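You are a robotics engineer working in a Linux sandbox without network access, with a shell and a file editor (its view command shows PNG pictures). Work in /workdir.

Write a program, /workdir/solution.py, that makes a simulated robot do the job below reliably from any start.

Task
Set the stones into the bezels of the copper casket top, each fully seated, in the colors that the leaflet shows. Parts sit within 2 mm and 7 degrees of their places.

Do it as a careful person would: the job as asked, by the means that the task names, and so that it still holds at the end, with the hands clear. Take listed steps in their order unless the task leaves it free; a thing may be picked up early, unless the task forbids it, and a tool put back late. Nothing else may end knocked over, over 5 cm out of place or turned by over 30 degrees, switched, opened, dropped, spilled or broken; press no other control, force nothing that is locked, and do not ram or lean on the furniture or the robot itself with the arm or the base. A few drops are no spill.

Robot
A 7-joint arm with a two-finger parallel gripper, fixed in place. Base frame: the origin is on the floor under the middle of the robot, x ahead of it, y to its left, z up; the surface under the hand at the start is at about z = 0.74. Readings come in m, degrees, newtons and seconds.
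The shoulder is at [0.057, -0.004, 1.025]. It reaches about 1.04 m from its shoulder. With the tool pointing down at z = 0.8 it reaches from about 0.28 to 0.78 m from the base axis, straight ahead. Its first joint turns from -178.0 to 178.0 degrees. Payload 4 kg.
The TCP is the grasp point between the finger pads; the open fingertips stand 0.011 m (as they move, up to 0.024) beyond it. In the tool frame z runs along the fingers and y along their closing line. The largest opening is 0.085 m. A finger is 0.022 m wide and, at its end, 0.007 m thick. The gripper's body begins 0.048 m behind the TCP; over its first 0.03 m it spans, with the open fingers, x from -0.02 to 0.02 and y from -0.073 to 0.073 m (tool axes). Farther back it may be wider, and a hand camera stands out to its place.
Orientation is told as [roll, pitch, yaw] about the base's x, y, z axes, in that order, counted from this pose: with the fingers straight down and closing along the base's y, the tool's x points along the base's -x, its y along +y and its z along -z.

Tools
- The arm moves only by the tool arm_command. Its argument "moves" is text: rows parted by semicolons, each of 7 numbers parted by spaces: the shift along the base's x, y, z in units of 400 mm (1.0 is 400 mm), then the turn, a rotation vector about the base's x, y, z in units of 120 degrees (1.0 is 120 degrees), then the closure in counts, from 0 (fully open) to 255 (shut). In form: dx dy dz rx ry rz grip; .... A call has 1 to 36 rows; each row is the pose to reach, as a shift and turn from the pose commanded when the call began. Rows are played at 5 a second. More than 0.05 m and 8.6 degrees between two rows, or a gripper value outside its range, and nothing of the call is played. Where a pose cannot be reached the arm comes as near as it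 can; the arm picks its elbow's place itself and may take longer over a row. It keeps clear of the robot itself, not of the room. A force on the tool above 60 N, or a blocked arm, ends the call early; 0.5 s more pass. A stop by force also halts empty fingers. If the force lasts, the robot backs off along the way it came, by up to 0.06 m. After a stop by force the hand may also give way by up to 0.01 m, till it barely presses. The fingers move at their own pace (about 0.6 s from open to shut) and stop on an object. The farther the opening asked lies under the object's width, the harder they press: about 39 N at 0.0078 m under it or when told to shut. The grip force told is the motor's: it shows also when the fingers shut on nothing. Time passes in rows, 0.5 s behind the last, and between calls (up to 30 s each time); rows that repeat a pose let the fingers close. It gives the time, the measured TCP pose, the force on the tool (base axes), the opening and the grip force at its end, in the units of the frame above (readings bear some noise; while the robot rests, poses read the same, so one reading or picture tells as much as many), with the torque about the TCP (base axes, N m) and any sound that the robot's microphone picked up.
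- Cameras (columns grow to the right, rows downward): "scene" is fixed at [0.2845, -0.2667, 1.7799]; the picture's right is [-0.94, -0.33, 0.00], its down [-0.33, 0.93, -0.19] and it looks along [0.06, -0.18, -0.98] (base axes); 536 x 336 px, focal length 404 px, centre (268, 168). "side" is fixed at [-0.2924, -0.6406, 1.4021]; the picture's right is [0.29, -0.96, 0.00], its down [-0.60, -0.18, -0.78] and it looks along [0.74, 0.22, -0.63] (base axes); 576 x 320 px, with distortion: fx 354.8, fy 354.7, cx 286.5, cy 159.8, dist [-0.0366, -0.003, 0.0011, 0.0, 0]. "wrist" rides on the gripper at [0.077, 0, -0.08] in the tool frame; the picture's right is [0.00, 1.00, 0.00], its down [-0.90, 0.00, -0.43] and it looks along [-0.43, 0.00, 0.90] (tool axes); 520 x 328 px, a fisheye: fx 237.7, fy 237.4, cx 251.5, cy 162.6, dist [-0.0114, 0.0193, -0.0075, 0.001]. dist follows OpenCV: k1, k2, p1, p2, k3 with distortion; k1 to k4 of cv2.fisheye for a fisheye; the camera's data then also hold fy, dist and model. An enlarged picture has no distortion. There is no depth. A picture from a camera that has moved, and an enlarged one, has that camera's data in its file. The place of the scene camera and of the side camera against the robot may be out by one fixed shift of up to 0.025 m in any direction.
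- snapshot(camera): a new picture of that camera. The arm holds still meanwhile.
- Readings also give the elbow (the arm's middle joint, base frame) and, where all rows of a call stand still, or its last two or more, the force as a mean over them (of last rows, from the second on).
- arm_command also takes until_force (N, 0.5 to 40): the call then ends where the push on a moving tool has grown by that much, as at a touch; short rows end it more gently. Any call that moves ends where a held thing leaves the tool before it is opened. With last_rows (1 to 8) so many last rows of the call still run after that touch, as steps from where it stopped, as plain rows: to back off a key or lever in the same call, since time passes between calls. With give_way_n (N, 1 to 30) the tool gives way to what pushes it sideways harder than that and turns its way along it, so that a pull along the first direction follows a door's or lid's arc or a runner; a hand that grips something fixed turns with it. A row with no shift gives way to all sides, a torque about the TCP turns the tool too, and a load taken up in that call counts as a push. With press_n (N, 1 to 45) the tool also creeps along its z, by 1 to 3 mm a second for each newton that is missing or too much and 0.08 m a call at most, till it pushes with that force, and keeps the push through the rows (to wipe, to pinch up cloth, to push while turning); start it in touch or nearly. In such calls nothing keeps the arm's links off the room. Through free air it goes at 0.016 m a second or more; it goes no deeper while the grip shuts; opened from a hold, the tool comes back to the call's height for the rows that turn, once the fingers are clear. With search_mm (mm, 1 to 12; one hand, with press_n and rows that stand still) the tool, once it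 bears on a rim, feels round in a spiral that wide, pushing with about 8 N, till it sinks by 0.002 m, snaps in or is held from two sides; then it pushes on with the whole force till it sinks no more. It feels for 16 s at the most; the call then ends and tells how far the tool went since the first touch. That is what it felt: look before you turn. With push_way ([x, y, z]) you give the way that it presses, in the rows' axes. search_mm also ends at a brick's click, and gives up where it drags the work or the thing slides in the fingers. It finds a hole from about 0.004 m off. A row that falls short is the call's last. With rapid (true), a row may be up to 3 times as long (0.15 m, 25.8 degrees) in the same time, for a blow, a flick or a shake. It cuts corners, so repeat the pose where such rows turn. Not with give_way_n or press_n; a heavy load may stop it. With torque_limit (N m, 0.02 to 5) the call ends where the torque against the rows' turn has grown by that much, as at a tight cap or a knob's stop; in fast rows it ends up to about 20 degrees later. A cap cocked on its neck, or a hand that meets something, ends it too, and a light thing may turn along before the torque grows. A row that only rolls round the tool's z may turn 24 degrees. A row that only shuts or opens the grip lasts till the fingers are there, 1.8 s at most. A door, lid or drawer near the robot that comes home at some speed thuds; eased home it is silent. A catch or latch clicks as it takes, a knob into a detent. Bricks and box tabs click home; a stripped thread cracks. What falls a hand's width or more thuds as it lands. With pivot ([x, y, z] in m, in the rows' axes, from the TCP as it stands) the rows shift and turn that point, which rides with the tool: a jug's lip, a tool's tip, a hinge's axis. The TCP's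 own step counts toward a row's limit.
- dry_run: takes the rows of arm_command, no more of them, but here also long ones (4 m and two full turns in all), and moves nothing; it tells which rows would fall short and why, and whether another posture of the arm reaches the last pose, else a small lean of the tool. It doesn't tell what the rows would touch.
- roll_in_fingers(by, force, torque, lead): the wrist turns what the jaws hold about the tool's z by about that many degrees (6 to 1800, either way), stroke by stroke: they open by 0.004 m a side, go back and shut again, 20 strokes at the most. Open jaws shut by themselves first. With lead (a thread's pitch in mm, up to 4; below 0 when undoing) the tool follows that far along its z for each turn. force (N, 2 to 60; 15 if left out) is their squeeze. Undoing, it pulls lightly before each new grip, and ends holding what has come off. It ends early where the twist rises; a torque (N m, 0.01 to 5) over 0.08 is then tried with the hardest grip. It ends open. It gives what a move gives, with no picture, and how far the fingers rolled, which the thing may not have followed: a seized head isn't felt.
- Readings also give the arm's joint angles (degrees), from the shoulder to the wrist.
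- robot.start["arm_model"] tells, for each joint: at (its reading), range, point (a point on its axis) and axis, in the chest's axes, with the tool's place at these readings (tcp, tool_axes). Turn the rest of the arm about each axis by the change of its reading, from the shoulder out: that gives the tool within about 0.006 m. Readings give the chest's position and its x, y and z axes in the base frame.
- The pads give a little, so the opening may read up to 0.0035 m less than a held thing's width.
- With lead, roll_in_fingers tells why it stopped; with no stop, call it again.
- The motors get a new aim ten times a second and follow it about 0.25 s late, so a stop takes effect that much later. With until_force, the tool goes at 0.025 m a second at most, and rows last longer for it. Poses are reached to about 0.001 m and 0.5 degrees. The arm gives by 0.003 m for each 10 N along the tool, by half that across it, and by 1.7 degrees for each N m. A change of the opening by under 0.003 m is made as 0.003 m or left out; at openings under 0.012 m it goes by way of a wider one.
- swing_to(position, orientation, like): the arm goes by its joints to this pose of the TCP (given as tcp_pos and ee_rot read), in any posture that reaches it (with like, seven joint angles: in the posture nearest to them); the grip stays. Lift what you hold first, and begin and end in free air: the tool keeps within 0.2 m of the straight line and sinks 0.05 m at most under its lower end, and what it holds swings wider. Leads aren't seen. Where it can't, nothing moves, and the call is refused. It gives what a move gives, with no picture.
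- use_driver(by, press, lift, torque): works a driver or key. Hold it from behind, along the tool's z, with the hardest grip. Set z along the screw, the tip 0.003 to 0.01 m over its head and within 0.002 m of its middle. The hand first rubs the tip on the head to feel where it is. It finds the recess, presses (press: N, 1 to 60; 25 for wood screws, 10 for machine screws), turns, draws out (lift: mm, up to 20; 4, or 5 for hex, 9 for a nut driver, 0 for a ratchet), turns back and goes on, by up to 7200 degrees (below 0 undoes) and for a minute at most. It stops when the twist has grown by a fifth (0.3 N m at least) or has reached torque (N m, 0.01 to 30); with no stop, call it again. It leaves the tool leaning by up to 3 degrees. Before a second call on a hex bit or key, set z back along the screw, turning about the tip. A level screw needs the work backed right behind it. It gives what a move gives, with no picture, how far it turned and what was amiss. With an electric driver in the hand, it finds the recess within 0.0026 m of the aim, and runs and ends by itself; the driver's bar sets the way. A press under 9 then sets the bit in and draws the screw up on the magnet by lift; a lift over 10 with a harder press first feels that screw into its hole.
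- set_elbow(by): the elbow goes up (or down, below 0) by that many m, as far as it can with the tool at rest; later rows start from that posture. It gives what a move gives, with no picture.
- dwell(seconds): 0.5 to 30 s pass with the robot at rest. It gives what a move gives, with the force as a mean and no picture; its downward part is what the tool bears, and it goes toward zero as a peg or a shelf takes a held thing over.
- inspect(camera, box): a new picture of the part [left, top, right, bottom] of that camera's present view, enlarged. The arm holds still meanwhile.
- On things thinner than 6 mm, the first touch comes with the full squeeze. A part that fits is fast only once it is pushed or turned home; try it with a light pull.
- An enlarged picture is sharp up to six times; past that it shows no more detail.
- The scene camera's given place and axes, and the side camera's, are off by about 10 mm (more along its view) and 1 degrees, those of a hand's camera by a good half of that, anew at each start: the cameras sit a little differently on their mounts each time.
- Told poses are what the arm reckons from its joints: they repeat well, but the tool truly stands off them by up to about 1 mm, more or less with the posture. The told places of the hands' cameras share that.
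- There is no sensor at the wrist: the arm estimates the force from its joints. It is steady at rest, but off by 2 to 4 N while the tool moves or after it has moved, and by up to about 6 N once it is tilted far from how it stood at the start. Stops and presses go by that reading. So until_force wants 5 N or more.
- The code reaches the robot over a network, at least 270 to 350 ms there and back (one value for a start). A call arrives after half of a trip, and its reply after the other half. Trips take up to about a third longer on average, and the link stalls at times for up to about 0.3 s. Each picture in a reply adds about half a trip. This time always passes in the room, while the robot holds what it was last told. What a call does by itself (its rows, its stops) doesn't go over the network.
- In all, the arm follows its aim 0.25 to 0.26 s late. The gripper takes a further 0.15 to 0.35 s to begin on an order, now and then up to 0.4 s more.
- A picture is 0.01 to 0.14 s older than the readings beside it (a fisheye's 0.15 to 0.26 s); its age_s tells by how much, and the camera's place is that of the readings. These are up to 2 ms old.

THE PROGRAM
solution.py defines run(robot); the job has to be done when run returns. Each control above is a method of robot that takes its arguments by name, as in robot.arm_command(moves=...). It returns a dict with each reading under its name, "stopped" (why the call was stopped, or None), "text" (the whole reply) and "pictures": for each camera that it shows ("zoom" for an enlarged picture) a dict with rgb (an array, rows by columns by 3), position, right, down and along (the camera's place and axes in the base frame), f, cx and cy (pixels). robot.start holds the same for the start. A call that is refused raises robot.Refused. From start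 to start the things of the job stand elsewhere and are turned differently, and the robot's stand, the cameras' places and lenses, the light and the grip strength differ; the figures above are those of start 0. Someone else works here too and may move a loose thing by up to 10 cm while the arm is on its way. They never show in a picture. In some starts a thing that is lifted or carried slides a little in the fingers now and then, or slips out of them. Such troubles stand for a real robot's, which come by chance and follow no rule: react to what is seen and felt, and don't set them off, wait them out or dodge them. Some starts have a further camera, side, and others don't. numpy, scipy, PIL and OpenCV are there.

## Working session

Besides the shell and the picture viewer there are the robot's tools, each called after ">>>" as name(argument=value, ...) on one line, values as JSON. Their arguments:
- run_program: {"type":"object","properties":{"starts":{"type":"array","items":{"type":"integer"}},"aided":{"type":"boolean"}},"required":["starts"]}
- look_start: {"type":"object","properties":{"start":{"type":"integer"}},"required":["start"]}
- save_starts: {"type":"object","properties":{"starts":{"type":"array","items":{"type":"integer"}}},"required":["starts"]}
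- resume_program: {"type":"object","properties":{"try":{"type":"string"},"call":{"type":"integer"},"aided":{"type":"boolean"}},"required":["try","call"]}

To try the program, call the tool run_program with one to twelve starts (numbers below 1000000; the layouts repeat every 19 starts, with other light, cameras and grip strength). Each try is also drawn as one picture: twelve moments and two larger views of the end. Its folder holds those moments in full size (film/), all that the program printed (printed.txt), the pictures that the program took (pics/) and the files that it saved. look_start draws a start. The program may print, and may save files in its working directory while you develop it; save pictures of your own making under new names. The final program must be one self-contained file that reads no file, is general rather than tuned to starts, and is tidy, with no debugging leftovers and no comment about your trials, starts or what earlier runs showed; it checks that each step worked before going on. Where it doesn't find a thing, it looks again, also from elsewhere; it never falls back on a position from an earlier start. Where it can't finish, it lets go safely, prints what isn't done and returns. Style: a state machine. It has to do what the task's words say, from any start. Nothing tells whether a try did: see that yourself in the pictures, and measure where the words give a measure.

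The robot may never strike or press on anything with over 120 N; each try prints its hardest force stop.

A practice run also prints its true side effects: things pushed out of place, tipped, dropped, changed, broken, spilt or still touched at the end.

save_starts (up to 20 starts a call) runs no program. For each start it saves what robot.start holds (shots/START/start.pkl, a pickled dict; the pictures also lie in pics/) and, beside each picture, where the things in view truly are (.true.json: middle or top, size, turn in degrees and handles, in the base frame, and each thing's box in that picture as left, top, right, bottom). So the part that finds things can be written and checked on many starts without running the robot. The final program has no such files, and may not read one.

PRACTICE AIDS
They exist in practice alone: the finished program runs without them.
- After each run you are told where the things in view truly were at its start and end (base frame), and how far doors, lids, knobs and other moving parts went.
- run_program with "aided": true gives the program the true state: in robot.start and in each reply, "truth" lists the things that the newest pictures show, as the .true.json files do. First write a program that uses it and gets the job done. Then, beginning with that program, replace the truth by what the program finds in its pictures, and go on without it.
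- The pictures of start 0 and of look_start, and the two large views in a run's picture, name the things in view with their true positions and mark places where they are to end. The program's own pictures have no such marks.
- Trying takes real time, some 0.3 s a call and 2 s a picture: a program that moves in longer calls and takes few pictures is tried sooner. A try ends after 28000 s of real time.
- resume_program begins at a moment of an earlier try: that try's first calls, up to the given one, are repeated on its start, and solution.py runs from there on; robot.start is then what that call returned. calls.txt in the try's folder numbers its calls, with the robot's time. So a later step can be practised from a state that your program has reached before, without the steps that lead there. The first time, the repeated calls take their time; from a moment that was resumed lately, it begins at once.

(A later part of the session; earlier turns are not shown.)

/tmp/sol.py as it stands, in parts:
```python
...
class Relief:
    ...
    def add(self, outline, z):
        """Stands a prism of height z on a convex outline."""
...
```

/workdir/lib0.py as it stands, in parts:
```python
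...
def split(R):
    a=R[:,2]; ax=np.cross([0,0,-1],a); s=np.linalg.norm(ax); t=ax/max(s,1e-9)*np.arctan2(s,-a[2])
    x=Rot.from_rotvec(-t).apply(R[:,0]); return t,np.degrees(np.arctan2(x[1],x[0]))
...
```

View /workdir/runs/018_start28/film.png

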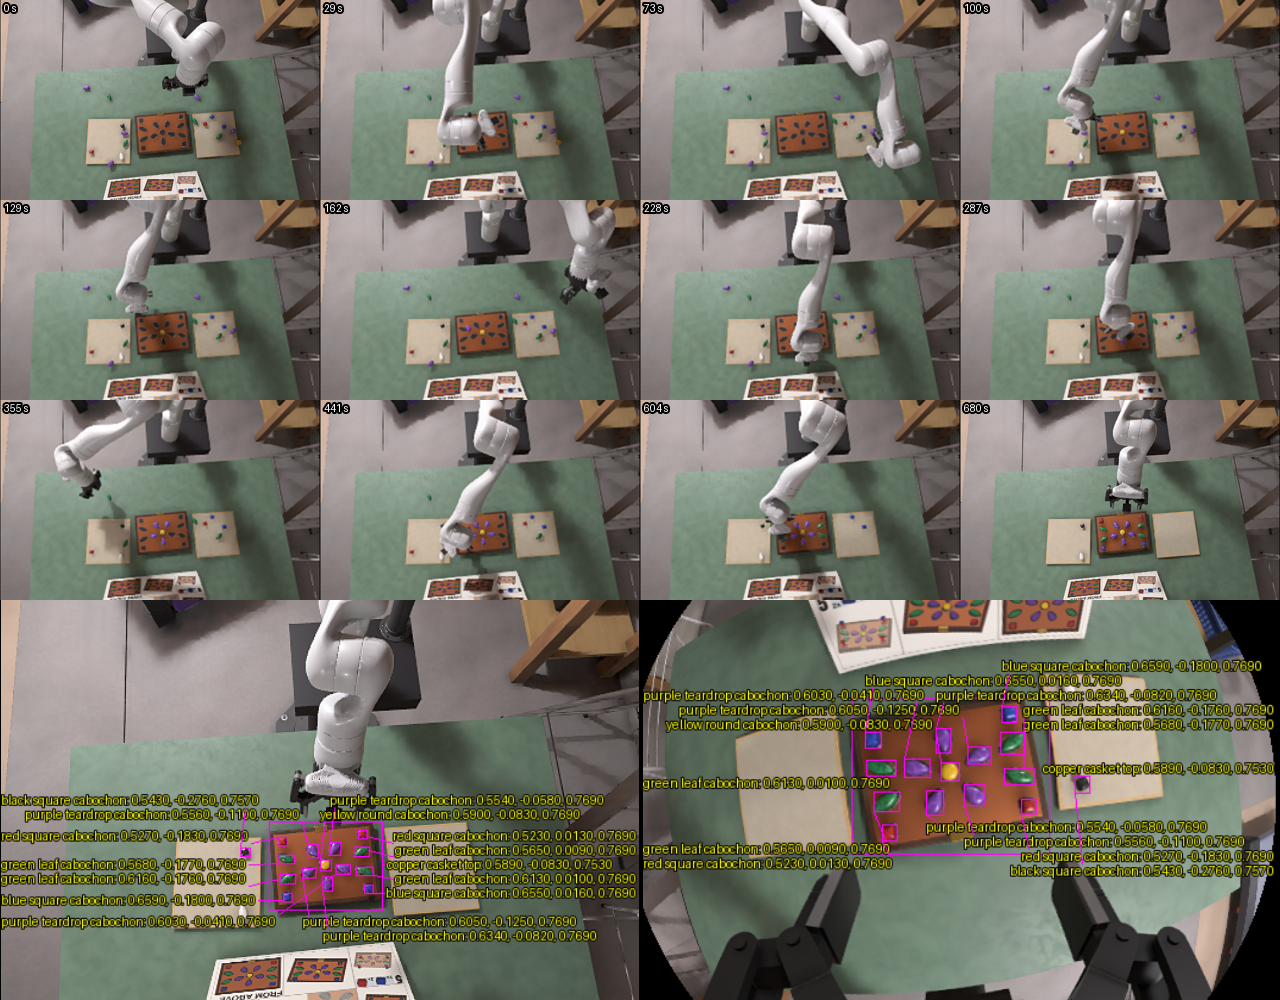

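```bash
cd /workdir && cp -r src src_018 && cat > unused.py <<'E'
import ast,re,glob
src=''.join(open(f).read() for f in sorted(glob.glob('src/p[0-9]_*.py')))
t=ast.parse(src); names=set()
for n in ast.walk(t):
    if isinstance(n,(ast.FunctionDef,ast.ClassDef)): names.add(n.name)
    if isinstance(n,ast.Name) and isinstance(n.ctx,ast.Store): names.add(n.id)
    if isinstance(n,ast.Attribute) and isinstance(n.ctx,ast.Store): names.add(n.attr)
    if isinstance(n,ast.alias): names.add(n.asname or n.name)
print([n for n in sorted(names) if len(re.findall(r'\b%s\b'%n,src))<2])
for f in ast.walk(t):
    if isinstance(f,ast.FunctionDef):
        st={n.id for n in ast.walk(f) if isinstance(n,ast.Name) and isinstance(n.ctx,ast.Store)}|{a.arg for a in f.args.args}
        ld={n.id for n in ast.walk(f) if isinstance(n,ast.Name) and isinstance(n.ctx,ast.Load)}
        if st-ld-{'_','self'}: print(f.name,st-ld-{'_','self'})
print([(i+1,len(l)) for i,l in enumerate(src.split('\n')) if len(l)>120]); print(len(src.split('\n')))
print([m.start() for m in re.finditer(r'\n{4,}',src)])
E
python3 unused.py; cat src/p[0-9]_*.py | awk 'length>120'
```

```text
['__matmul__']
[(361, 122), (1025, 124), (1334, 122), (1844, 128), (1853, 123)]
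1979
[]
    inner, outer = (np.percentile(view.smooth[part].mean(1), 75) + 8 for part in (region, ring if ring.any() else region))
        return self.set_stones(stone.colour) + [t.solid for t in self.things if t.colour == stone.colour and t is not stone]
            return Pose(pose.R, self.arm.around(self.arm.azimuth(pose.p), min(radius, max(radius - by, 0.55)), pose.p[2]))
        if not Planner(self.arm, self.scene).fits(goal.raised(1.5 * MM), self.arm.width) or not self.travel(goal.raised(HOVER)):
        seen = silhouette(view, self.stone.colour, expected.point(self.shape.middle), 0.015, scene.look_alikes(self.stone))
```

```bash
cd /workdir; ls; cat build.sh; wc -l src/*
```

```text
__pycache__
an.py
build.sh
calls.py
cases
col1.py
col2.py
ed.py
expbase.py
explore1.py
explore2.py
explore3.py
explore4.py
fit1.pkl
fit1.py
fit2.py
fit3.py
fit4.py
fit5.py
forces.py
h_leaf.pkl
h_round.pkl
h_square.pkl
h_tear.pkl
lib0.py
mkres.py
montage.py
pics
q.py
replay.py
runs
shots
solution.py
src
src_009
src_018
start0
t1.py
t10.py
t11.py
t12.py
t13.py
t14.py
t15.py
t16.py
t17.py
t18.py
t19.py
t2.py
t20.py
t3.py
t4.py
t5.py
t6.py
t7.py
t8.py
t9.py
t_vis.py
tl.py
unused.py
v
x.py
x1.py
x2.py
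x3.py
#!/bin/bash
# build.sh exp FILE | dev | final
case $1 in
 exp) cat src/p1_basics.py src/p2_vision.py src/p3_arm.py expbase.py $2 src/dev.py > solution.py;;
 dev) cat src/p[0-9]_*.py src/dev.py > solution.py;;
 final) cat src/p[0-9]_*.py > solution.py;;
esac
python3 -m py_compile solution.py
    81 src/dev.py
   241 src/p1_basics.py
   427 src/p2_vision.py
   275 src/p3_arm.py
   245 src/p4_scene.py
   288 src/p5_plan.py
   502 src/p6_job.py
  2059 total
```

```bash
cd /workdir; cat src/p1_basics.py src/p2_vision.py
```

```text
"""Sets the cabochons into the bezels of the casket top, in the colours that the leaflet shows.

Lengths are metres and angles degrees unless a name or a comment says otherwise.
"""
from dataclasses import dataclass, replace
from functools import cached_property, lru_cache
from itertools import chain, combinations, product, repeat

import cv2
import numpy as np
from scipy.optimize import least_squares
from scipy.spatial.transform import Rotation

MM = 0.001
UP = np.array([0.0, 0.0, 1.0])


# ---------------------------------------------------------------- geometry

def unit(v):
    return v / np.maximum(np.linalg.norm(v, axis=-1, keepdims=True), 1e-12)


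def wrap(angle):
    return (angle + 180.0) % 360.0 - 180.0


def heading(v):
    return np.degrees(np.arctan2(v[..., 1], v[..., 0]))


def level(angle):
    """The level unit vector(s) of a heading."""
    a = np.radians(angle)
    return np.stack([np.cos(a), np.sin(a), np.zeros_like(a)], axis=-1)


def angle_between(a, b):
    return np.degrees(np.arccos(np.clip((unit(a) * unit(b)).sum(-1), -1.0, 1.0)))


def angle_about(a, b, axis):
    """The signed angle from a to b, both at right angles to the axis."""
    return np.degrees(np.arctan2((np.cross(a, b) * axis).sum(-1), (a * b).sum(-1)))


def turn(vector):
    return Rotation.from_rotvec(vector, degrees=True).as_matrix()


def turn_vector(matrix):
    return Rotation.from_matrix(matrix).as_rotvec(degrees=True)


def yaw(angle):
    return turn(np.multiply.outer(angle, UP))


def swing(a, b):
    """The rotation vector of the shortest turn that takes direction a to direction b."""
    axis = np.cross(a, b)
    axis = axis + 1e-9 * np.cross(a, [0.6, 0.8, 0.0])
    return unit(axis) * angle_between(a, b)[..., None]


@dataclass(eq=False)
class Pose:
    """A frame, or a stack of frames: axes as the columns of R, origin p."""
    R: np.ndarray
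    p: np.ndarray

    def __matmul__(self, other):
        return Pose(self.R @ other.R, (self.R @ other.p[..., None])[..., 0] + self.p)

    def __getitem__(self, index):
        return Pose(self.R[index], self.p[index])

    @staticmethod
    def stack(poses):
        return Pose(np.array([q.R for q in poses]), np.array([q.p for q in poses]))

    def inverse(self):
        back = np.swapaxes(self.R, -1, -2)
        return Pose(back, -(back @ self.p[..., None])[..., 0])

    def place(self, points):
        return points @ np.swapaxes(self.R, -1, -2) + self.p[..., None, :]

    def local(self, points):
        return (points - self.p) @ self.R

    def point(self, point):
        return self.R @ point + self.p

    def shifted(self, by):
        return Pose(self.R, self.p + by)

    def raised(self, by):
        return self.shifted(np.multiply.outer(by, UP))

    def backed(self, by):
        return self.shifted(-by * self.R[..., 2])


def flat_pose(x, y, z, angle):
    return Pose(yaw(angle), np.array([x, y, z]))


def rectangle(half_x, half_y):
    return np.array([[half_x, half_y, 0], [-half_x, half_y, 0], [-half_x, -half_y, 0], [half_x, -half_y, 0]])


def prism(outline, low, high):
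    return np.vstack([outline * [1, 1, 0] + UP * z for z in (low, high)])


ORIGIN = flat_pose(0.0, 0.0, 0.0, 0.0)


# ---------------------------------------------------------------- the parts

STONE_HEIGHT = 17.0 * MM
WALL_HEIGHT = 12.2 * MM
CHAMFER = 1.2 * MM
RIM_WIDTH = 3.1 * MM
BEZEL_DEPTH = 4.7 * MM
RIM_HEIGHT = 25.8 * MM
CASKET_OUTLINE = rectangle(0.130, 0.096)
CLASP_OUTLINE = rectangle(0.02, 0.01) - [0, 0.094, 0]
BOARD_SIDE = 0.2125
BOARD_HEIGHT = 9.0 * MM
LEAFLET_HEIGHT = 0.275
LEAFLET_LEAN = 25.0


class Shape:
    """A cabochon: an upright wall under a dome. Its origin is the middle of its flat base."""

    def __init__(self, name, arcs, turns, holds):
        """arcs: (x, y, radius in mm, last heading) of one half of the outline; turns: the turns
        that leave it alike; holds: the headings along which the fingers hold its wall steady."""
        self.name, self.turns, self.holds = name, np.array(turns, float), level(np.array(holds, float))
        points, normals, first = [], [], 0.0
        for x, y, radius, last in arcs:
            ways = level(np.linspace(first, last, int((last - first) / 9) + 2))
            points.append((np.array([x, y, 0.0]) + radius * ways) * MM)
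            normals.append(ways)
            first = last
        self.outline, self.normals = (np.vstack([half, half[::-1] * [1, -1, 1]])
                                      for half in (np.vstack(points), np.vstack(normals)))
        self.half = self.outline.max(0)[:2]
        self.vertices = self._rings(self.outline, self.normals, 2)
        self.skin = np.vstack([self._rings(*self.evenly(96), 9)] + [k * self.evenly(96)[0] for k in (0.3, 0.6)])
        self.middle = UP * STONE_HEIGHT / 2

    @staticmethod
    def _rings(outline, normals, wall_rings):
        rings = [outline - CHAMFER * normals]
        rings += [outline + UP * z for z in np.linspace(CHAMFER, WALL_HEIGHT, wall_rings)]
        rings += [outline * np.cos(a) + UP * (WALL_HEIGHT + (STONE_HEIGHT - WALL_HEIGHT) * np.sin(a))
                  for a in np.radians([20, 38, 55, 76])]
        return np.vstack(rings)

    def evenly(self, count):
        """Evenly spaced points of the outline, with their normals."""
        run = np.r_[0, np.cumsum(np.linalg.norm(np.diff(self.outline, axis=0), axis=1))]
        at = np.linspace(0, run[-1], count, endpoint=False)
        points, normals = (np.stack([np.interp(at, run, c) for c in rows.T], axis=1)
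                           for rows in (self.outline, self.normals))
        return points, unit(normals)

    def patches(self, axis):
        """The two patches of the skin that pads touch as they close along an axis."""
        reach = self.skin @ axis
        patches = [self.skin[reach > reach.max() - 0.2 * MM], self.skin[reach < reach.min() + 0.2 * MM]]
        crown = max(patches, key=lambda patch: patch[0, 2])
        return [crown, crown * [1, 1, 0]] if abs(axis[2]) > 0.99 else patches

    @cached_property
    def _support_table(self):
        rise = np.radians(np.arange(-90, 91, 2))[:, None, None]
        ways = np.cos(rise) * level(np.arange(-180.0, 181.0, 2)) + np.sin(rise) * UP
        return np.array([(row @ self.vertices.T).max(1) for row in ways])

    def support(self, ways):
        """About how far the stone stands out from its origin along each of these directions."""
        row = np.rint(np.degrees(np.arcsin(np.clip(ways[..., 2], -1, 1))) / 2).astype(int) + 45
        return self._support_table[row, np.rint(heading(ways) / 2).astype(int) + 90]

    def mismatch(self, a, b):
        """The angle between two orientations, not counting turns that leave the stone alike."""
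        if self is ROUND:
            return angle_between(a[..., 2], b[..., 2])
        traces = [(a * (b @ yaw(t))).sum((-1, -2)) for t in self.turns]
        return np.degrees(np.arccos(np.clip((np.max(traces, axis=0) - 1) / 2, -1, 1)))


ROUND = Shape("round", [(0, 0, 12, 180)], range(0, 360, 15), range(0, 180, 15))
TEARDROP = Shape("teardrop", [(7, 0, 10, 90), (7, -27.1, 37.1, 128.4), (-14.5, 0, 2.5, 180)], [0], [90])
LEAF = Shape("leaf", [(17.5, 0, 2.5, 49.2), (0, -20.3, 29.3, 130.8), (-17.5, 0, 2.5, 180)], [0, 180], [82, 98])
SQUARE = Shape("square", [(6.5, 6.5, 2.5, 90), (-6.5, 6.5, 2.5, 180)], [0, 90, 180, 270], [0, 90])
ASSEMBLY_ORDER = [ROUND, TEARDROP, LEAF, SQUARE]


@dataclass(eq=False)
class Bezel:
    """A place of the casket top. The casket's frame lies in the middle of the rims' top faces."""
    shape: Shape
    pose: Pose
    colour: str = ""
    filled: bool = False
    felt: bool = False    # a touch has shown that its stone is seated
    misses: int = 0       # how often a stone has failed to go in

    @cached_property
    def rim(self):
        points, normals = self.shape.evenly(48)
        return self.pose.place(points + RIM_WIDTH * normals), normals @ self.pose.R.T

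    @cached_property
    def centroid(self):
        return np.append(centroid(self.rim[0][:, :2] / MM) * MM, 0.0)

    @property
    def seat(self):
        return self.pose.raised(-BEZEL_DEPTH)


def centroid(polygon):
    m = cv2.moments(np.float32(polygon))
    return np.array([m["m10"], m["m01"]]) / m["m00"] if m["m00"] else np.mean(polygon, axis=0)


def casket_bezels():
    corners = [(1, 1), (-1, 1), (1, -1), (-1, -1)]
    return ([Bezel(ROUND, ORIGIN)]
            + [Bezel(TEARDROP, Pose(yaw(a), 0.0441 * level(a))) for a in 90.0 + 72 * np.arange(5)]
            + [Bezel(LEAF, flat_pose(0.09315 * i, 0.02405 * j, 0, 24.5 * i * j)) for i, j in corners]
            + [Bezel(SQUARE, flat_pose(0.0981 * i, 0.0661 * j, 0, 0)) for i, j in corners])


# ---------------------------------------------------------------- pictures

# A pixel has a colour where a*u + b*v + c > 0 for all its rows; u = log(R/G), v = log(B/G),
# once the camera's colour cast is taken out, which leaves the green table at TABLE_CHROMA.
TABLE_CHROMA = (-0.15, -0.155)
COLOURS = {
    "yellow": [(0, -1, -0.62), (-1, -1, -0.27), (1, -1, -0.62)],
    "purple": [(0.4, 1, -0.22), (1, -0.15, 0), (-0.3, 1, 0)],
    "green": [(-0.8, -0.5, -0.40), (-1, 0.1, 0)],
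    "blue": [(-0.3, 1, -0.20), (-1, 0.25, 0.05)],
    "red": [(1, 0.8, -0.45), (0.35, -1, 0)],
}
COPPER = [(1, -1, -0.62), (-0.3, -1, -0.05), (1, 0.5, -0.1)]
TABLE = [(-1, 0, -0.03), (0, -1, -0.02), (1, 0, 0.4), (0, 1, 0.55)]
BOARD = [(1, 0, 0.0), (-1, 0, 0.42), (0, -1, -0.07), (0, 1, 0.8)]
PAPER = [(1, 0, 0.05), (-1, 0, 0.16), (0, 1, 0.19), (0, -1, 0.09)]


class View:
    """A picture with its camera. mount corrects the told place of the camera, cast its colours."""

    def __init__(self, picture, mount=None, cast=(0.0, 0.0)):
        self.rgb, self.f, self.cast = picture["rgb"], picture["f"], np.array(cast)
        self.centre = np.array([picture["cx"], picture["cy"]]) - 0.5
        axes = np.array([picture["right"], picture["down"], picture["along"]], float).T
        self.told = Pose(Rotation.from_matrix(axes).as_matrix(), np.array(picture["position"], float))
        self.pose = self.told if mount is None else self.told @ mount
        self.size = np.array(self.rgb.shape[1::-1])
        self.hand = np.zeros(self.rgb.shape[:2], bool)

    @cached_property
    def smooth(self):
        gains = np.exp(-np.insert(self.cast, 1, 0.0))
        return cv2.GaussianBlur(np.float32(self.rgb * gains), (0, 0), 0.7)

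    @cached_property
    def chroma(self):
        logs = np.log(self.smooth + 8)
        return logs[..., 0] - logs[..., 1], logs[..., 2] - logs[..., 1]

    def score(self, rows):
        u, v = self.chroma
        return np.min([a * u + b * v + c for a, b, c in rows], axis=0).astype(np.float32)

    def table_cast(self):
        """The camera's colour cast as the table shows it, if enough of the table is in view."""
        u, v = self.chroma
        green = opened((u + v < -0.18) & (np.abs(u - v) < 0.35) & (self.smooth[..., 1] > 45), 2) > 0
        if green.mean() < 0.1:
            return self.cast
        return self.cast + np.median([u[green], v[green]], axis=1) - TABLE_CHROMA

    def project(self, points):
        q = self.pose.local(points)
        return q[..., :2] / np.maximum(q[..., 2:], 1e-3) * self.f + self.centre

    def rays(self, pixels):
        flat = (pixels - self.centre) / self.f
        return np.concatenate([flat, np.ones_like(flat[..., :1])], axis=-1) @ self.pose.R.T

    def hit(self, pixels, z):
        """Where the pixels' rays meet the level plane z."""
        rays = self.rays(pixels)
        return self.pose.p + rays * (z - self.pose.p[2]) / np.minimum(rays[..., 2:], -1e-3)

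    def inside(self, pixels, border=0):
        return ((pixels >= border) & (pixels <= self.size - 1 - border)).all(-1)

    def pixel_size(self, point):
        return max(self.pose.local(point)[2], 0.01) / self.f

    def cover(self, solids, grow=0):
        """A mask of the pixels that these convex solids (point sets) cover."""
        mask = np.zeros(self.rgb.shape[:2], np.uint8)
        for points in solids:
            points = points[self.pose.local(points)[:, 2] > 0.02]
            if len(points) > 2:
                hull = cv2.convexHull(np.rint(self.project(points)).astype(np.int32))
                cv2.fillConvexPoly(mask, hull, 1)
        return widened(mask, grow)


def disc(radius):
    side = 2 * int(np.ceil(radius)) + 1
    return cv2.getStructuringElement(cv2.MORPH_ELLIPSE, (side, side))


def opened(mask, radius):
    return cv2.morphologyEx(np.uint8(mask), cv2.MORPH_OPEN, disc(radius))


def widened(mask, radius):
    return cv2.dilate(np.uint8(mask), disc(radius)) > 0


def sample(image, pixels):
    grid = np.float32(pixels).reshape(-1, pixels.shape[-2], 2)
    values = cv2.remap(image, grid, None, cv2.INTER_LINEAR, borderMode=cv2.BORDER_REPLICATE)
    return values.reshape(pixels.shape[:-1] + image.shape[2:])


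def regions(mask, least):
    """The outer contours of a mask's regions of at least that many pixels."""
    contours, _ = cv2.findContours(np.uint8(mask), cv2.RETR_EXTERNAL, cv2.CHAIN_APPROX_NONE)
    return [c[:, 0] for c in contours if cv2.contourArea(c) >= least]


def hull_of(points):
    return cv2.convexHull(np.float32(points))[:, 0].astype(float)


def area_of(polygon):
    return cv2.contourArea(np.float32(polygon))


def contrast(view, contour, margin):
    """The log of how much brighter a region is than a ring some margins (pixels) around it."""
    region = cv2.fillPoly(np.zeros(view.rgb.shape[:2], np.uint8), [contour], 1) > 0
    ring = widened(region, 4 * margin) & ~widened(region, 1.5 * margin)
    inner, outer = (np.percentile(view.smooth[part].mean(1), 75) + 8 for part in (region, ring if ring.any() else region))
    return np.log(inner / outer)


def fit_rectangle(contour):
    """The middle, the sides and the heading of the rectangle that most of a contour follows."""
    def misses(x):
        return (np.abs((contour - x[:2]) @ yaw(x[4])[:2, :2]) - x[2:4] / 2).max(1)

    x = np.hstack(cv2.minAreaRect(contour))
    for loss in ("soft_l1", "cauchy"):
        x = least_squares(misses, x, loss=loss).x
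    return x[:2], x[2:4], x[4]


# ---------------------------------------------------------------- the casket

def copper_plates(view, least=40):
    """Each copper region of a picture, as its hull and the hulls of its holes."""
    zoom = 2
    score = cv2.resize(view.score(COPPER), None, fx=zoom, fy=zoom, interpolation=cv2.INTER_LINEAR)
    contours, tree = cv2.findContours(np.uint8(score > 0), cv2.RETR_CCOMP, cv2.CHAIN_APPROX_NONE)
    plates = {}
    for contour, (_, _, _, parent) in zip(contours, tree[0] if contours else []):
        if parent >= 0 and cv2.contourArea(contour) > least * zoom ** 2:
            plates.setdefault(parent, []).append(contour)

    def outline(contour):
        return (hull_of(contour[:, 0]) + 0.5) / zoom - 0.5

    return [(outline(contours[k]), [outline(h) for h in holes]) for k, holes in plates.items()]


def align(model, seen):
    """The level pose that lays the model's points best on the seen ones."""
    a, b = model - model.mean(0), seen - seen.mean(0)
    R = yaw(np.degrees(np.arctan2(np.cross(a, b)[:, 2].sum(), (a * b)[:, :2].sum())))
    return Pose(R, seen.mean(0) - R @ model.mean(0))


def match_casket(view, bezels, z):
    """The casket's rough pose from the holes in the copper, with (bezel, hole) pairs; or None."""
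    holes = [h for _, found in copper_plates(view) for h in found]
    prints = [view.hit(h, z)[:, :2] / MM for h in holes]
    keep = [k for k, p in enumerate(prints) if 350 < area_of(p) < 1500]
    if len(keep) < 7:
        return None
    seen = np.array([[*centroid(prints[k]) * MM, z] for k in keep])
    model = np.array([b.centroid for b in bezels])

    def misses(pose):
        return np.linalg.norm(pose.place(model)[..., None, :] - seen, axis=-1)

    angles = np.repeat(np.arange(0.0, 360.0, 3.0), 3 * len(seen))
    anchors = np.tile(np.repeat(model[:3], len(seen), axis=0), (120, 1))
    trials = Pose(yaw(angles), np.tile(seen, (360, 1))) @ Pose(np.eye(3), -anchors)
    pose = trials[np.minimum(misses(trials).min(-1), 0.012).sum(-1).argmin()]
    for _ in range(3):
        miss = misses(pose)
        near = np.flatnonzero(miss.min(1) < 0.009)
        if len(near) < 7 or (near < 6).sum() < 4:
            return None
        pose = align(model[near], seen[miss[near].argmin(1)])
    return pose, [(bezels[k], holes[keep[miss[k].argmin()]]) for k in near]


def calibrate(sightings, casket, height_doubt):
    """The hand camera's mount, the casket's pose and the misfit, from (view, matches) of several sides."""
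    def unpack(x):
        return Pose(turn(x[3:6]), x[:3] * MM), flat_pose(*(casket.p + x[6:9] * MM), heading(casket.R[:, 0]) + x[9])

    def residuals(x):
        mount, pose = unpack(x)
        out = [x[:3] / 8, x[3:6] / 0.5, x[8:9] * MM / height_doubt]
        for view, matches in sightings:
            view.pose = view.told @ mount
            for bezel, hole in matches:
                # A hole takes in some of the rim's wall, so it seems to lie a little under the rim's top.
                rim = pose.local(view.hit(hole, pose.p[2] - 1.0 * MM))[:, :2] / MM
                out.append(polygon_middle(rim) - bezel.centroid[:2] / MM)
        return np.concatenate(out)

    fit = least_squares(residuals, np.zeros(10), loss="soft_l1")
    return *unpack(fit.x), np.median(np.abs(fit.fun[7:])) * MM


def polygon_middle(polygon):
    following = np.roll(polygon, -1, axis=0)
    areas = polygon[:, 0] * following[:, 1] - polygon[:, 1] * following[:, 0]
    return ((polygon + following) * areas[:, None]).sum(0) / (3 * areas.sum())


def track_casket(view, bezels, casket, hidden, reach=3 * MM):
    """Fits the casket's pose to the outer edges of its rims; None if too few of them fit."""
    points, normals = (np.vstack(rows) for rows in zip(*(b.rim for b in bezels)))
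    u, v = view.chroma
    warmth, hidden, pose = u - v, np.float32(hidden), casket
    for span in (reach, 1.5 * MM, 1.2 * MM):
        steps = np.linspace(-span - MM, span + MM, 41)
        pixels = view.project(pose.place(points[:, None] + normals[:, None] * steps[:, None]))
        profile = sample(warmth, pixels)
        rise = np.gradient(profile, axis=1)
        width = int(np.ceil(0.8 * MM / (steps[1] - steps[0])))
        inner, outer = np.roll(profile, width, axis=1), np.roll(profile, -width, axis=1)
        usable = (np.abs(inner) < 0.5) & (outer > 0.65) & (outer - inner > 0.4) & (np.abs(steps) <= span)
        usable &= view.inside(pixels, 4) & (sample(hidden, pixels) == 0)
        found = np.flatnonzero(usable.any(1))
        if len(found) < 18:
            return None
        peak = np.where(usable, rise, -1).argmax(1)[found]
        window = np.clip(peak[:, None] + np.arange(-width, width + 1), 0, len(steps) - 1)
        weights = np.maximum(rise[found[:, None], window], 1e-6) ** 2
        edges = (pixels[found[:, None], window] * weights[..., None]).sum(1) / weights.sum(1)[:, None]
        pivot = view.hit(edges, casket.p[2]).mean(0)

        def moved(x):
            R = yaw(x[3])
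            return Pose(R, pivot - R @ pivot + x[:3] * MM) @ casket

        def residuals(x):
            trial = moved(x)
            off = ((trial.local(view.hit(edges, trial.p[2])) - points[found]) * normals[found]).sum(1)
            return np.r_[(off / MM - x[4]) / 0.15, np.tile([x[2] / 0.7, x[3] / 0.45], 8), x[4] / 0.1]

        fit = least_squares(residuals, np.zeros(5), loss="cauchy" if span < reach else "soft_l1")
        pose = moved(fit.x)
    good = np.abs(fit.fun[:len(found)]) < 3
    ways = normals[found[good]][:, :2]
    if good.mean() < 0.6 or good.sum() < 17 or np.linalg.eigvalsh(ways.T @ ways)[0] < 5:
        return None
    return pose


# ---------------------------------------------------------------- the leaflet

def read_panel(view, plate, bezels):
    """The bezels' colours if this copper region is a drawing of the finished top, else None."""
    within = cv2.fillConvexPoly(np.zeros(view.rgb.shape[:2], np.uint8), np.int32(plate), 1) > 0
    spots = [(colour, contour) for colour, rows in COLOURS.items()
             for contour in regions(opened(within & (view.score(rows) > 0), 1), area_of(plate) / 500)]
    if not len(bezels) <= len(spots) <= len(bezels) + 4:
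        return None
    seen = np.float32([centroid(contour) for _, contour in spots])
    sizes = np.array([area_of(contour) for _, contour in spots])
    model = np.float32([b.centroid[:2] for b in bezels])

    def corners(points):
        return np.float32(max(combinations(hull_of(points), 4), key=area_of))

    # A picture's rows run downward, so its corners come in the opposite order.
    for steps in range(4):
        unwarp = cv2.getPerspectiveTransform(np.roll(corners(seen)[::-1], steps, axis=0), corners(model))
        miss = np.linalg.norm(model[:, None] - cv2.perspectiveTransform(seen[None], unwarp)[0], axis=-1)
        if miss.min(1).max() < 0.009:
            return [spots[k][0] for k in (sizes * (miss < 0.009)).argmax(1)]
    return None


def leaflet_foot(view, panel, table, casket):
    """The two ends of the edge that the sheet around a panel stands on, left first; or None."""
    for contour in regions(opened((view.score(PAPER) > 0) & ~view.hand, 1), 2000):
        sheet = cv2.convexHull(contour)
        if cv2.pointPolygonTest(sheet, tuple(view.project(panel)), False) < 0:
            continue
        corners = cv2.approxPolyDP(sheet, 6, True)[:, 0].astype(float)
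        for ends in np.stack([corners, np.roll(corners, 1, axis=0)], axis=1):
            left, right = view.hit(ends, table)
            facing = angle_between(np.cross(UP, right - left), ((left + right) / 2 - casket) * [1, 1, 0])
            if facing < 45 and 0.25 < np.linalg.norm(right - left) < 0.6 and view.inside(ends, 3).all():
                return np.array([left, right])
    return None


# ---------------------------------------------------------------- a stone's pose

@dataclass(eq=False)
class Silhouette:
    """Planes through a camera that touch a stone: normals @ x <= offsets for all of the stone."""
    normals: np.ndarray
    offsets: np.ndarray
    sight: np.ndarray

    def excess(self, points):
        """How far each of the planes stands off a set of points."""
        return self.offsets - (self.normals @ points.T).max(1)


def silhouette(view, colour, near, within, alike=()):
    """The silhouette of the stone of that colour that shows nearest to a point; or None.
    It leaves out the edges at solids of the same colour, and at the fingers, which mirror the stone."""
    pixel = view.pixel_size(near)
    hidden = widened(view.hand | view.cover(alike), 0.8 * MM / pixel)
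    score = view.score(COLOURS[colour])
    solid = opened((score > 0) & ~hidden, 0.6 * MM / pixel)
    hulls = [hull_of(c) for c in regions(solid, 110 * (MM / pixel) ** 2)]
    away = [np.linalg.norm(centroid(h) - view.project(near)) * pixel for h in hulls]
    if not hulls or min(away) > within:
        return None
    hull = hulls[int(np.argmin(away))]
    if not view.inside(hull, 2).all():
        return None
    core = cv2.fillConvexPoly(np.zeros_like(solid), np.int32(hull), 1)
    apart = cv2.distanceTransform(1 - core, cv2.DIST_L2, 3) * pixel
    if colour == "green":
        lead = view.score(COLOURS[colour][:1])
        lowered = np.clip(np.percentile(lead[(apart > 2 * MM) & (apart < 4 * MM)], 98) + 0.13, -0.2, 0)
        score = np.minimum(lead - lowered, view.score(COLOURS[colour][1:]) + 0.1)
    score = np.where((apart < 2 * MM) & ~hidden, score, -1).astype(np.float32)
    left, top, width, height = cv2.boundingRect(np.uint8(apart < 2.5 * MM))
    zoom = 3
    fine = cv2.resize(score[top:top + height, left:left + width], None, fx=zoom, fy=zoom)
    fine = opened(fine > 0, 0.4 * MM / pixel * zoom)
    edge = (max(regions(fine, 0), key=area_of) + 0.5) / zoom - 0.5 + [left, top]
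    ways = level(np.arange(0.0, 360.0, 6.0))[:, :2]
    extents = (edge - view.centre) / view.f @ ways.T
    free = sample(np.float32(widened(hidden, 2)), edge[extents.argmax(0)]) == 0
    normals = unit(np.c_[ways, -extents.max(0)][free]) @ view.pose.R.T
    return Silhouette(normals, normals @ view.pose.p, unit(near - view.pose.p)) if free.sum() >= 10 else None


@dataclass(eq=False)
class Fit:
    pose: Pose
    cost: float


@dataclass(eq=False)
class Belief:
    pose: Pose
    firmness: np.ndarray


class StoneFitter:
    """Finds the pose at which a shape touches the planes of some silhouettes."""
    NOISE = 0.15 * MM

    def __init__(self, shape, silhouettes):
        self.shape = shape
        self.normals = np.vstack([s.normals for s in silhouettes])
        self.offsets = np.concatenate([s.offsets for s in silhouettes])
        # Each picture may be shifted a little against the others, and its edges a little wide.
        slack, row = np.zeros((len(self.normals), 3 * len(silhouettes))), 0
        for k, s in enumerate(silhouettes):
            across = np.linalg.svd(s.sight[None])[2][1:].T
            rows = slice(row, row + len(s.normals))
            slack[rows, 3 * k:3 * k + 3] = np.c_[s.normals @ across * 0.25 * MM, np.full(len(s.normals), 0.04 * MM)]
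            row = rows.stop
        self.linear = np.c_[self.normals * MM, slack] / self.NOISE
        self.prior = np.diag(np.r_[np.full(3, 1e-6), np.ones(slack.shape[1])])
        self.solver = np.linalg.solve(self.linear.T @ self.linear + self.prior, self.linear.T)

    def search(self, keep=10):
        """The best fits over all orientations, best first."""
        k = np.arange(320)
        rise = 1 - (2 * k + 1) / len(k)
        ups = np.vstack([UP, np.sqrt(1 - rise ** 2)[:, None] * level(137.508 * k) + rise[:, None] * UP])
        spins = np.arange(0.0, 360.0 / len(self.shape.turns), 15.0 if self.shape is ROUND else 10.0)
        trials = (turn(swing(UP, ups))[:, None] @ yaw(spins)).reshape(-1, 3, 3)
        gaps = (self.offsets - self.shape.support(self.normals @ trials)) / self.NOISE
        left = gaps - gaps @ self.solver.T @ self.linear.T
        cost = np.minimum(np.abs(left), 8).mean(1)
        fits = []
        for _ in range(keep):
            R = trials[cost.argmin()]
            fits.append(self.refine(R))
            cost[self.shape.mismatch(trials, R) < 28] = np.inf
        return sorted(fits, key=lambda fit: fit.cost)

    def refine(self, R, belief=None):
        """The best fit near an orientation, drawn toward a belief if there is one."""
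        x = self.solver @ ((self.offsets - self.shape.support(self.normals @ R)) / self.NOISE)
        count = len(x)
        pulled = np.r_[0:3, count:count + 3]
        for softness in np.geomspace(4, 1, 12):
            corners = self.shape.vertices @ R.T
            touching = corners[(self.normals @ corners.T).argmax(1)]
            left = (self.offsets - (self.normals * touching).sum(1)) / self.NOISE - self.linear @ x
            # Faces seen at a grazing angle mirror their surroundings, so a silhouette may fall short.
            scale = np.where(left < 0, 1.0, 1.5) * softness
            weights = 1 / (1 + (left / scale) ** 2)
            J = np.c_[self.linear, np.radians(np.cross(touching, self.normals)) / self.NOISE]
            A, b = (J.T * weights) @ J, (J.T * weights) @ left
            A[:count, :count] += self.prior
            b[:count] -= self.prior @ x
            A[count:, count:] += 0.02 * np.eye(3)
            if belief is not None:
                A[np.ix_(pulled, pulled)] += belief.firmness
                b[pulled] += belief.firmness @ np.r_[belief.pose.p / MM - x[:3], turn_vector(belief.pose.R @ R.T)]
            step = np.linalg.solve(A, b)
            x, R = x + step[:count], turn(step[count:]) @ R
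        cost = (scale ** 2 * np.log1p((left / scale) ** 2)).sum() + x[3:] @ x[3:]
        return Fit(Pose(R, x[:3] * MM), cost / len(left))

    def adjust(self, pose, shift_doubt, turn_doubt, axes=ORIGIN.R):
        """The best fit near a pose that is known to so many mm along and degrees about these axes."""
        weights = np.kron(np.eye(2), axes) / np.r_[shift_doubt, turn_doubt]
        return self.refine(pose.R, Belief(pose, weights @ weights.T))


def held_pose(shape, seen, expected, tool):
    """The pose of a held stone, close to where it was taken; None if its silhouette shows that it slid."""
    fitter = StoneFitter(shape, [seen])
    firm = fitter.adjust(expected, (0.55, 0.3, 0.1), (0.1, 0.2, 0.5), tool)
    free = fitter.adjust(expected, (3, 0.3, 4), (0.1, 10, 0.5), tool)
    sunk = (free.pose.point(shape.middle) - expected.point(shape.middle)) @ tool[:, 2]
    stands_out = np.percentile(seen.excess(expected.place(shape.vertices)), 85)
    slid = stands_out > 2.3 * MM or (sunk > 3 * MM and free.cost < 0.3 * firm.cost)
    return None if slid or firm.cost > 5 else firm.pose
```

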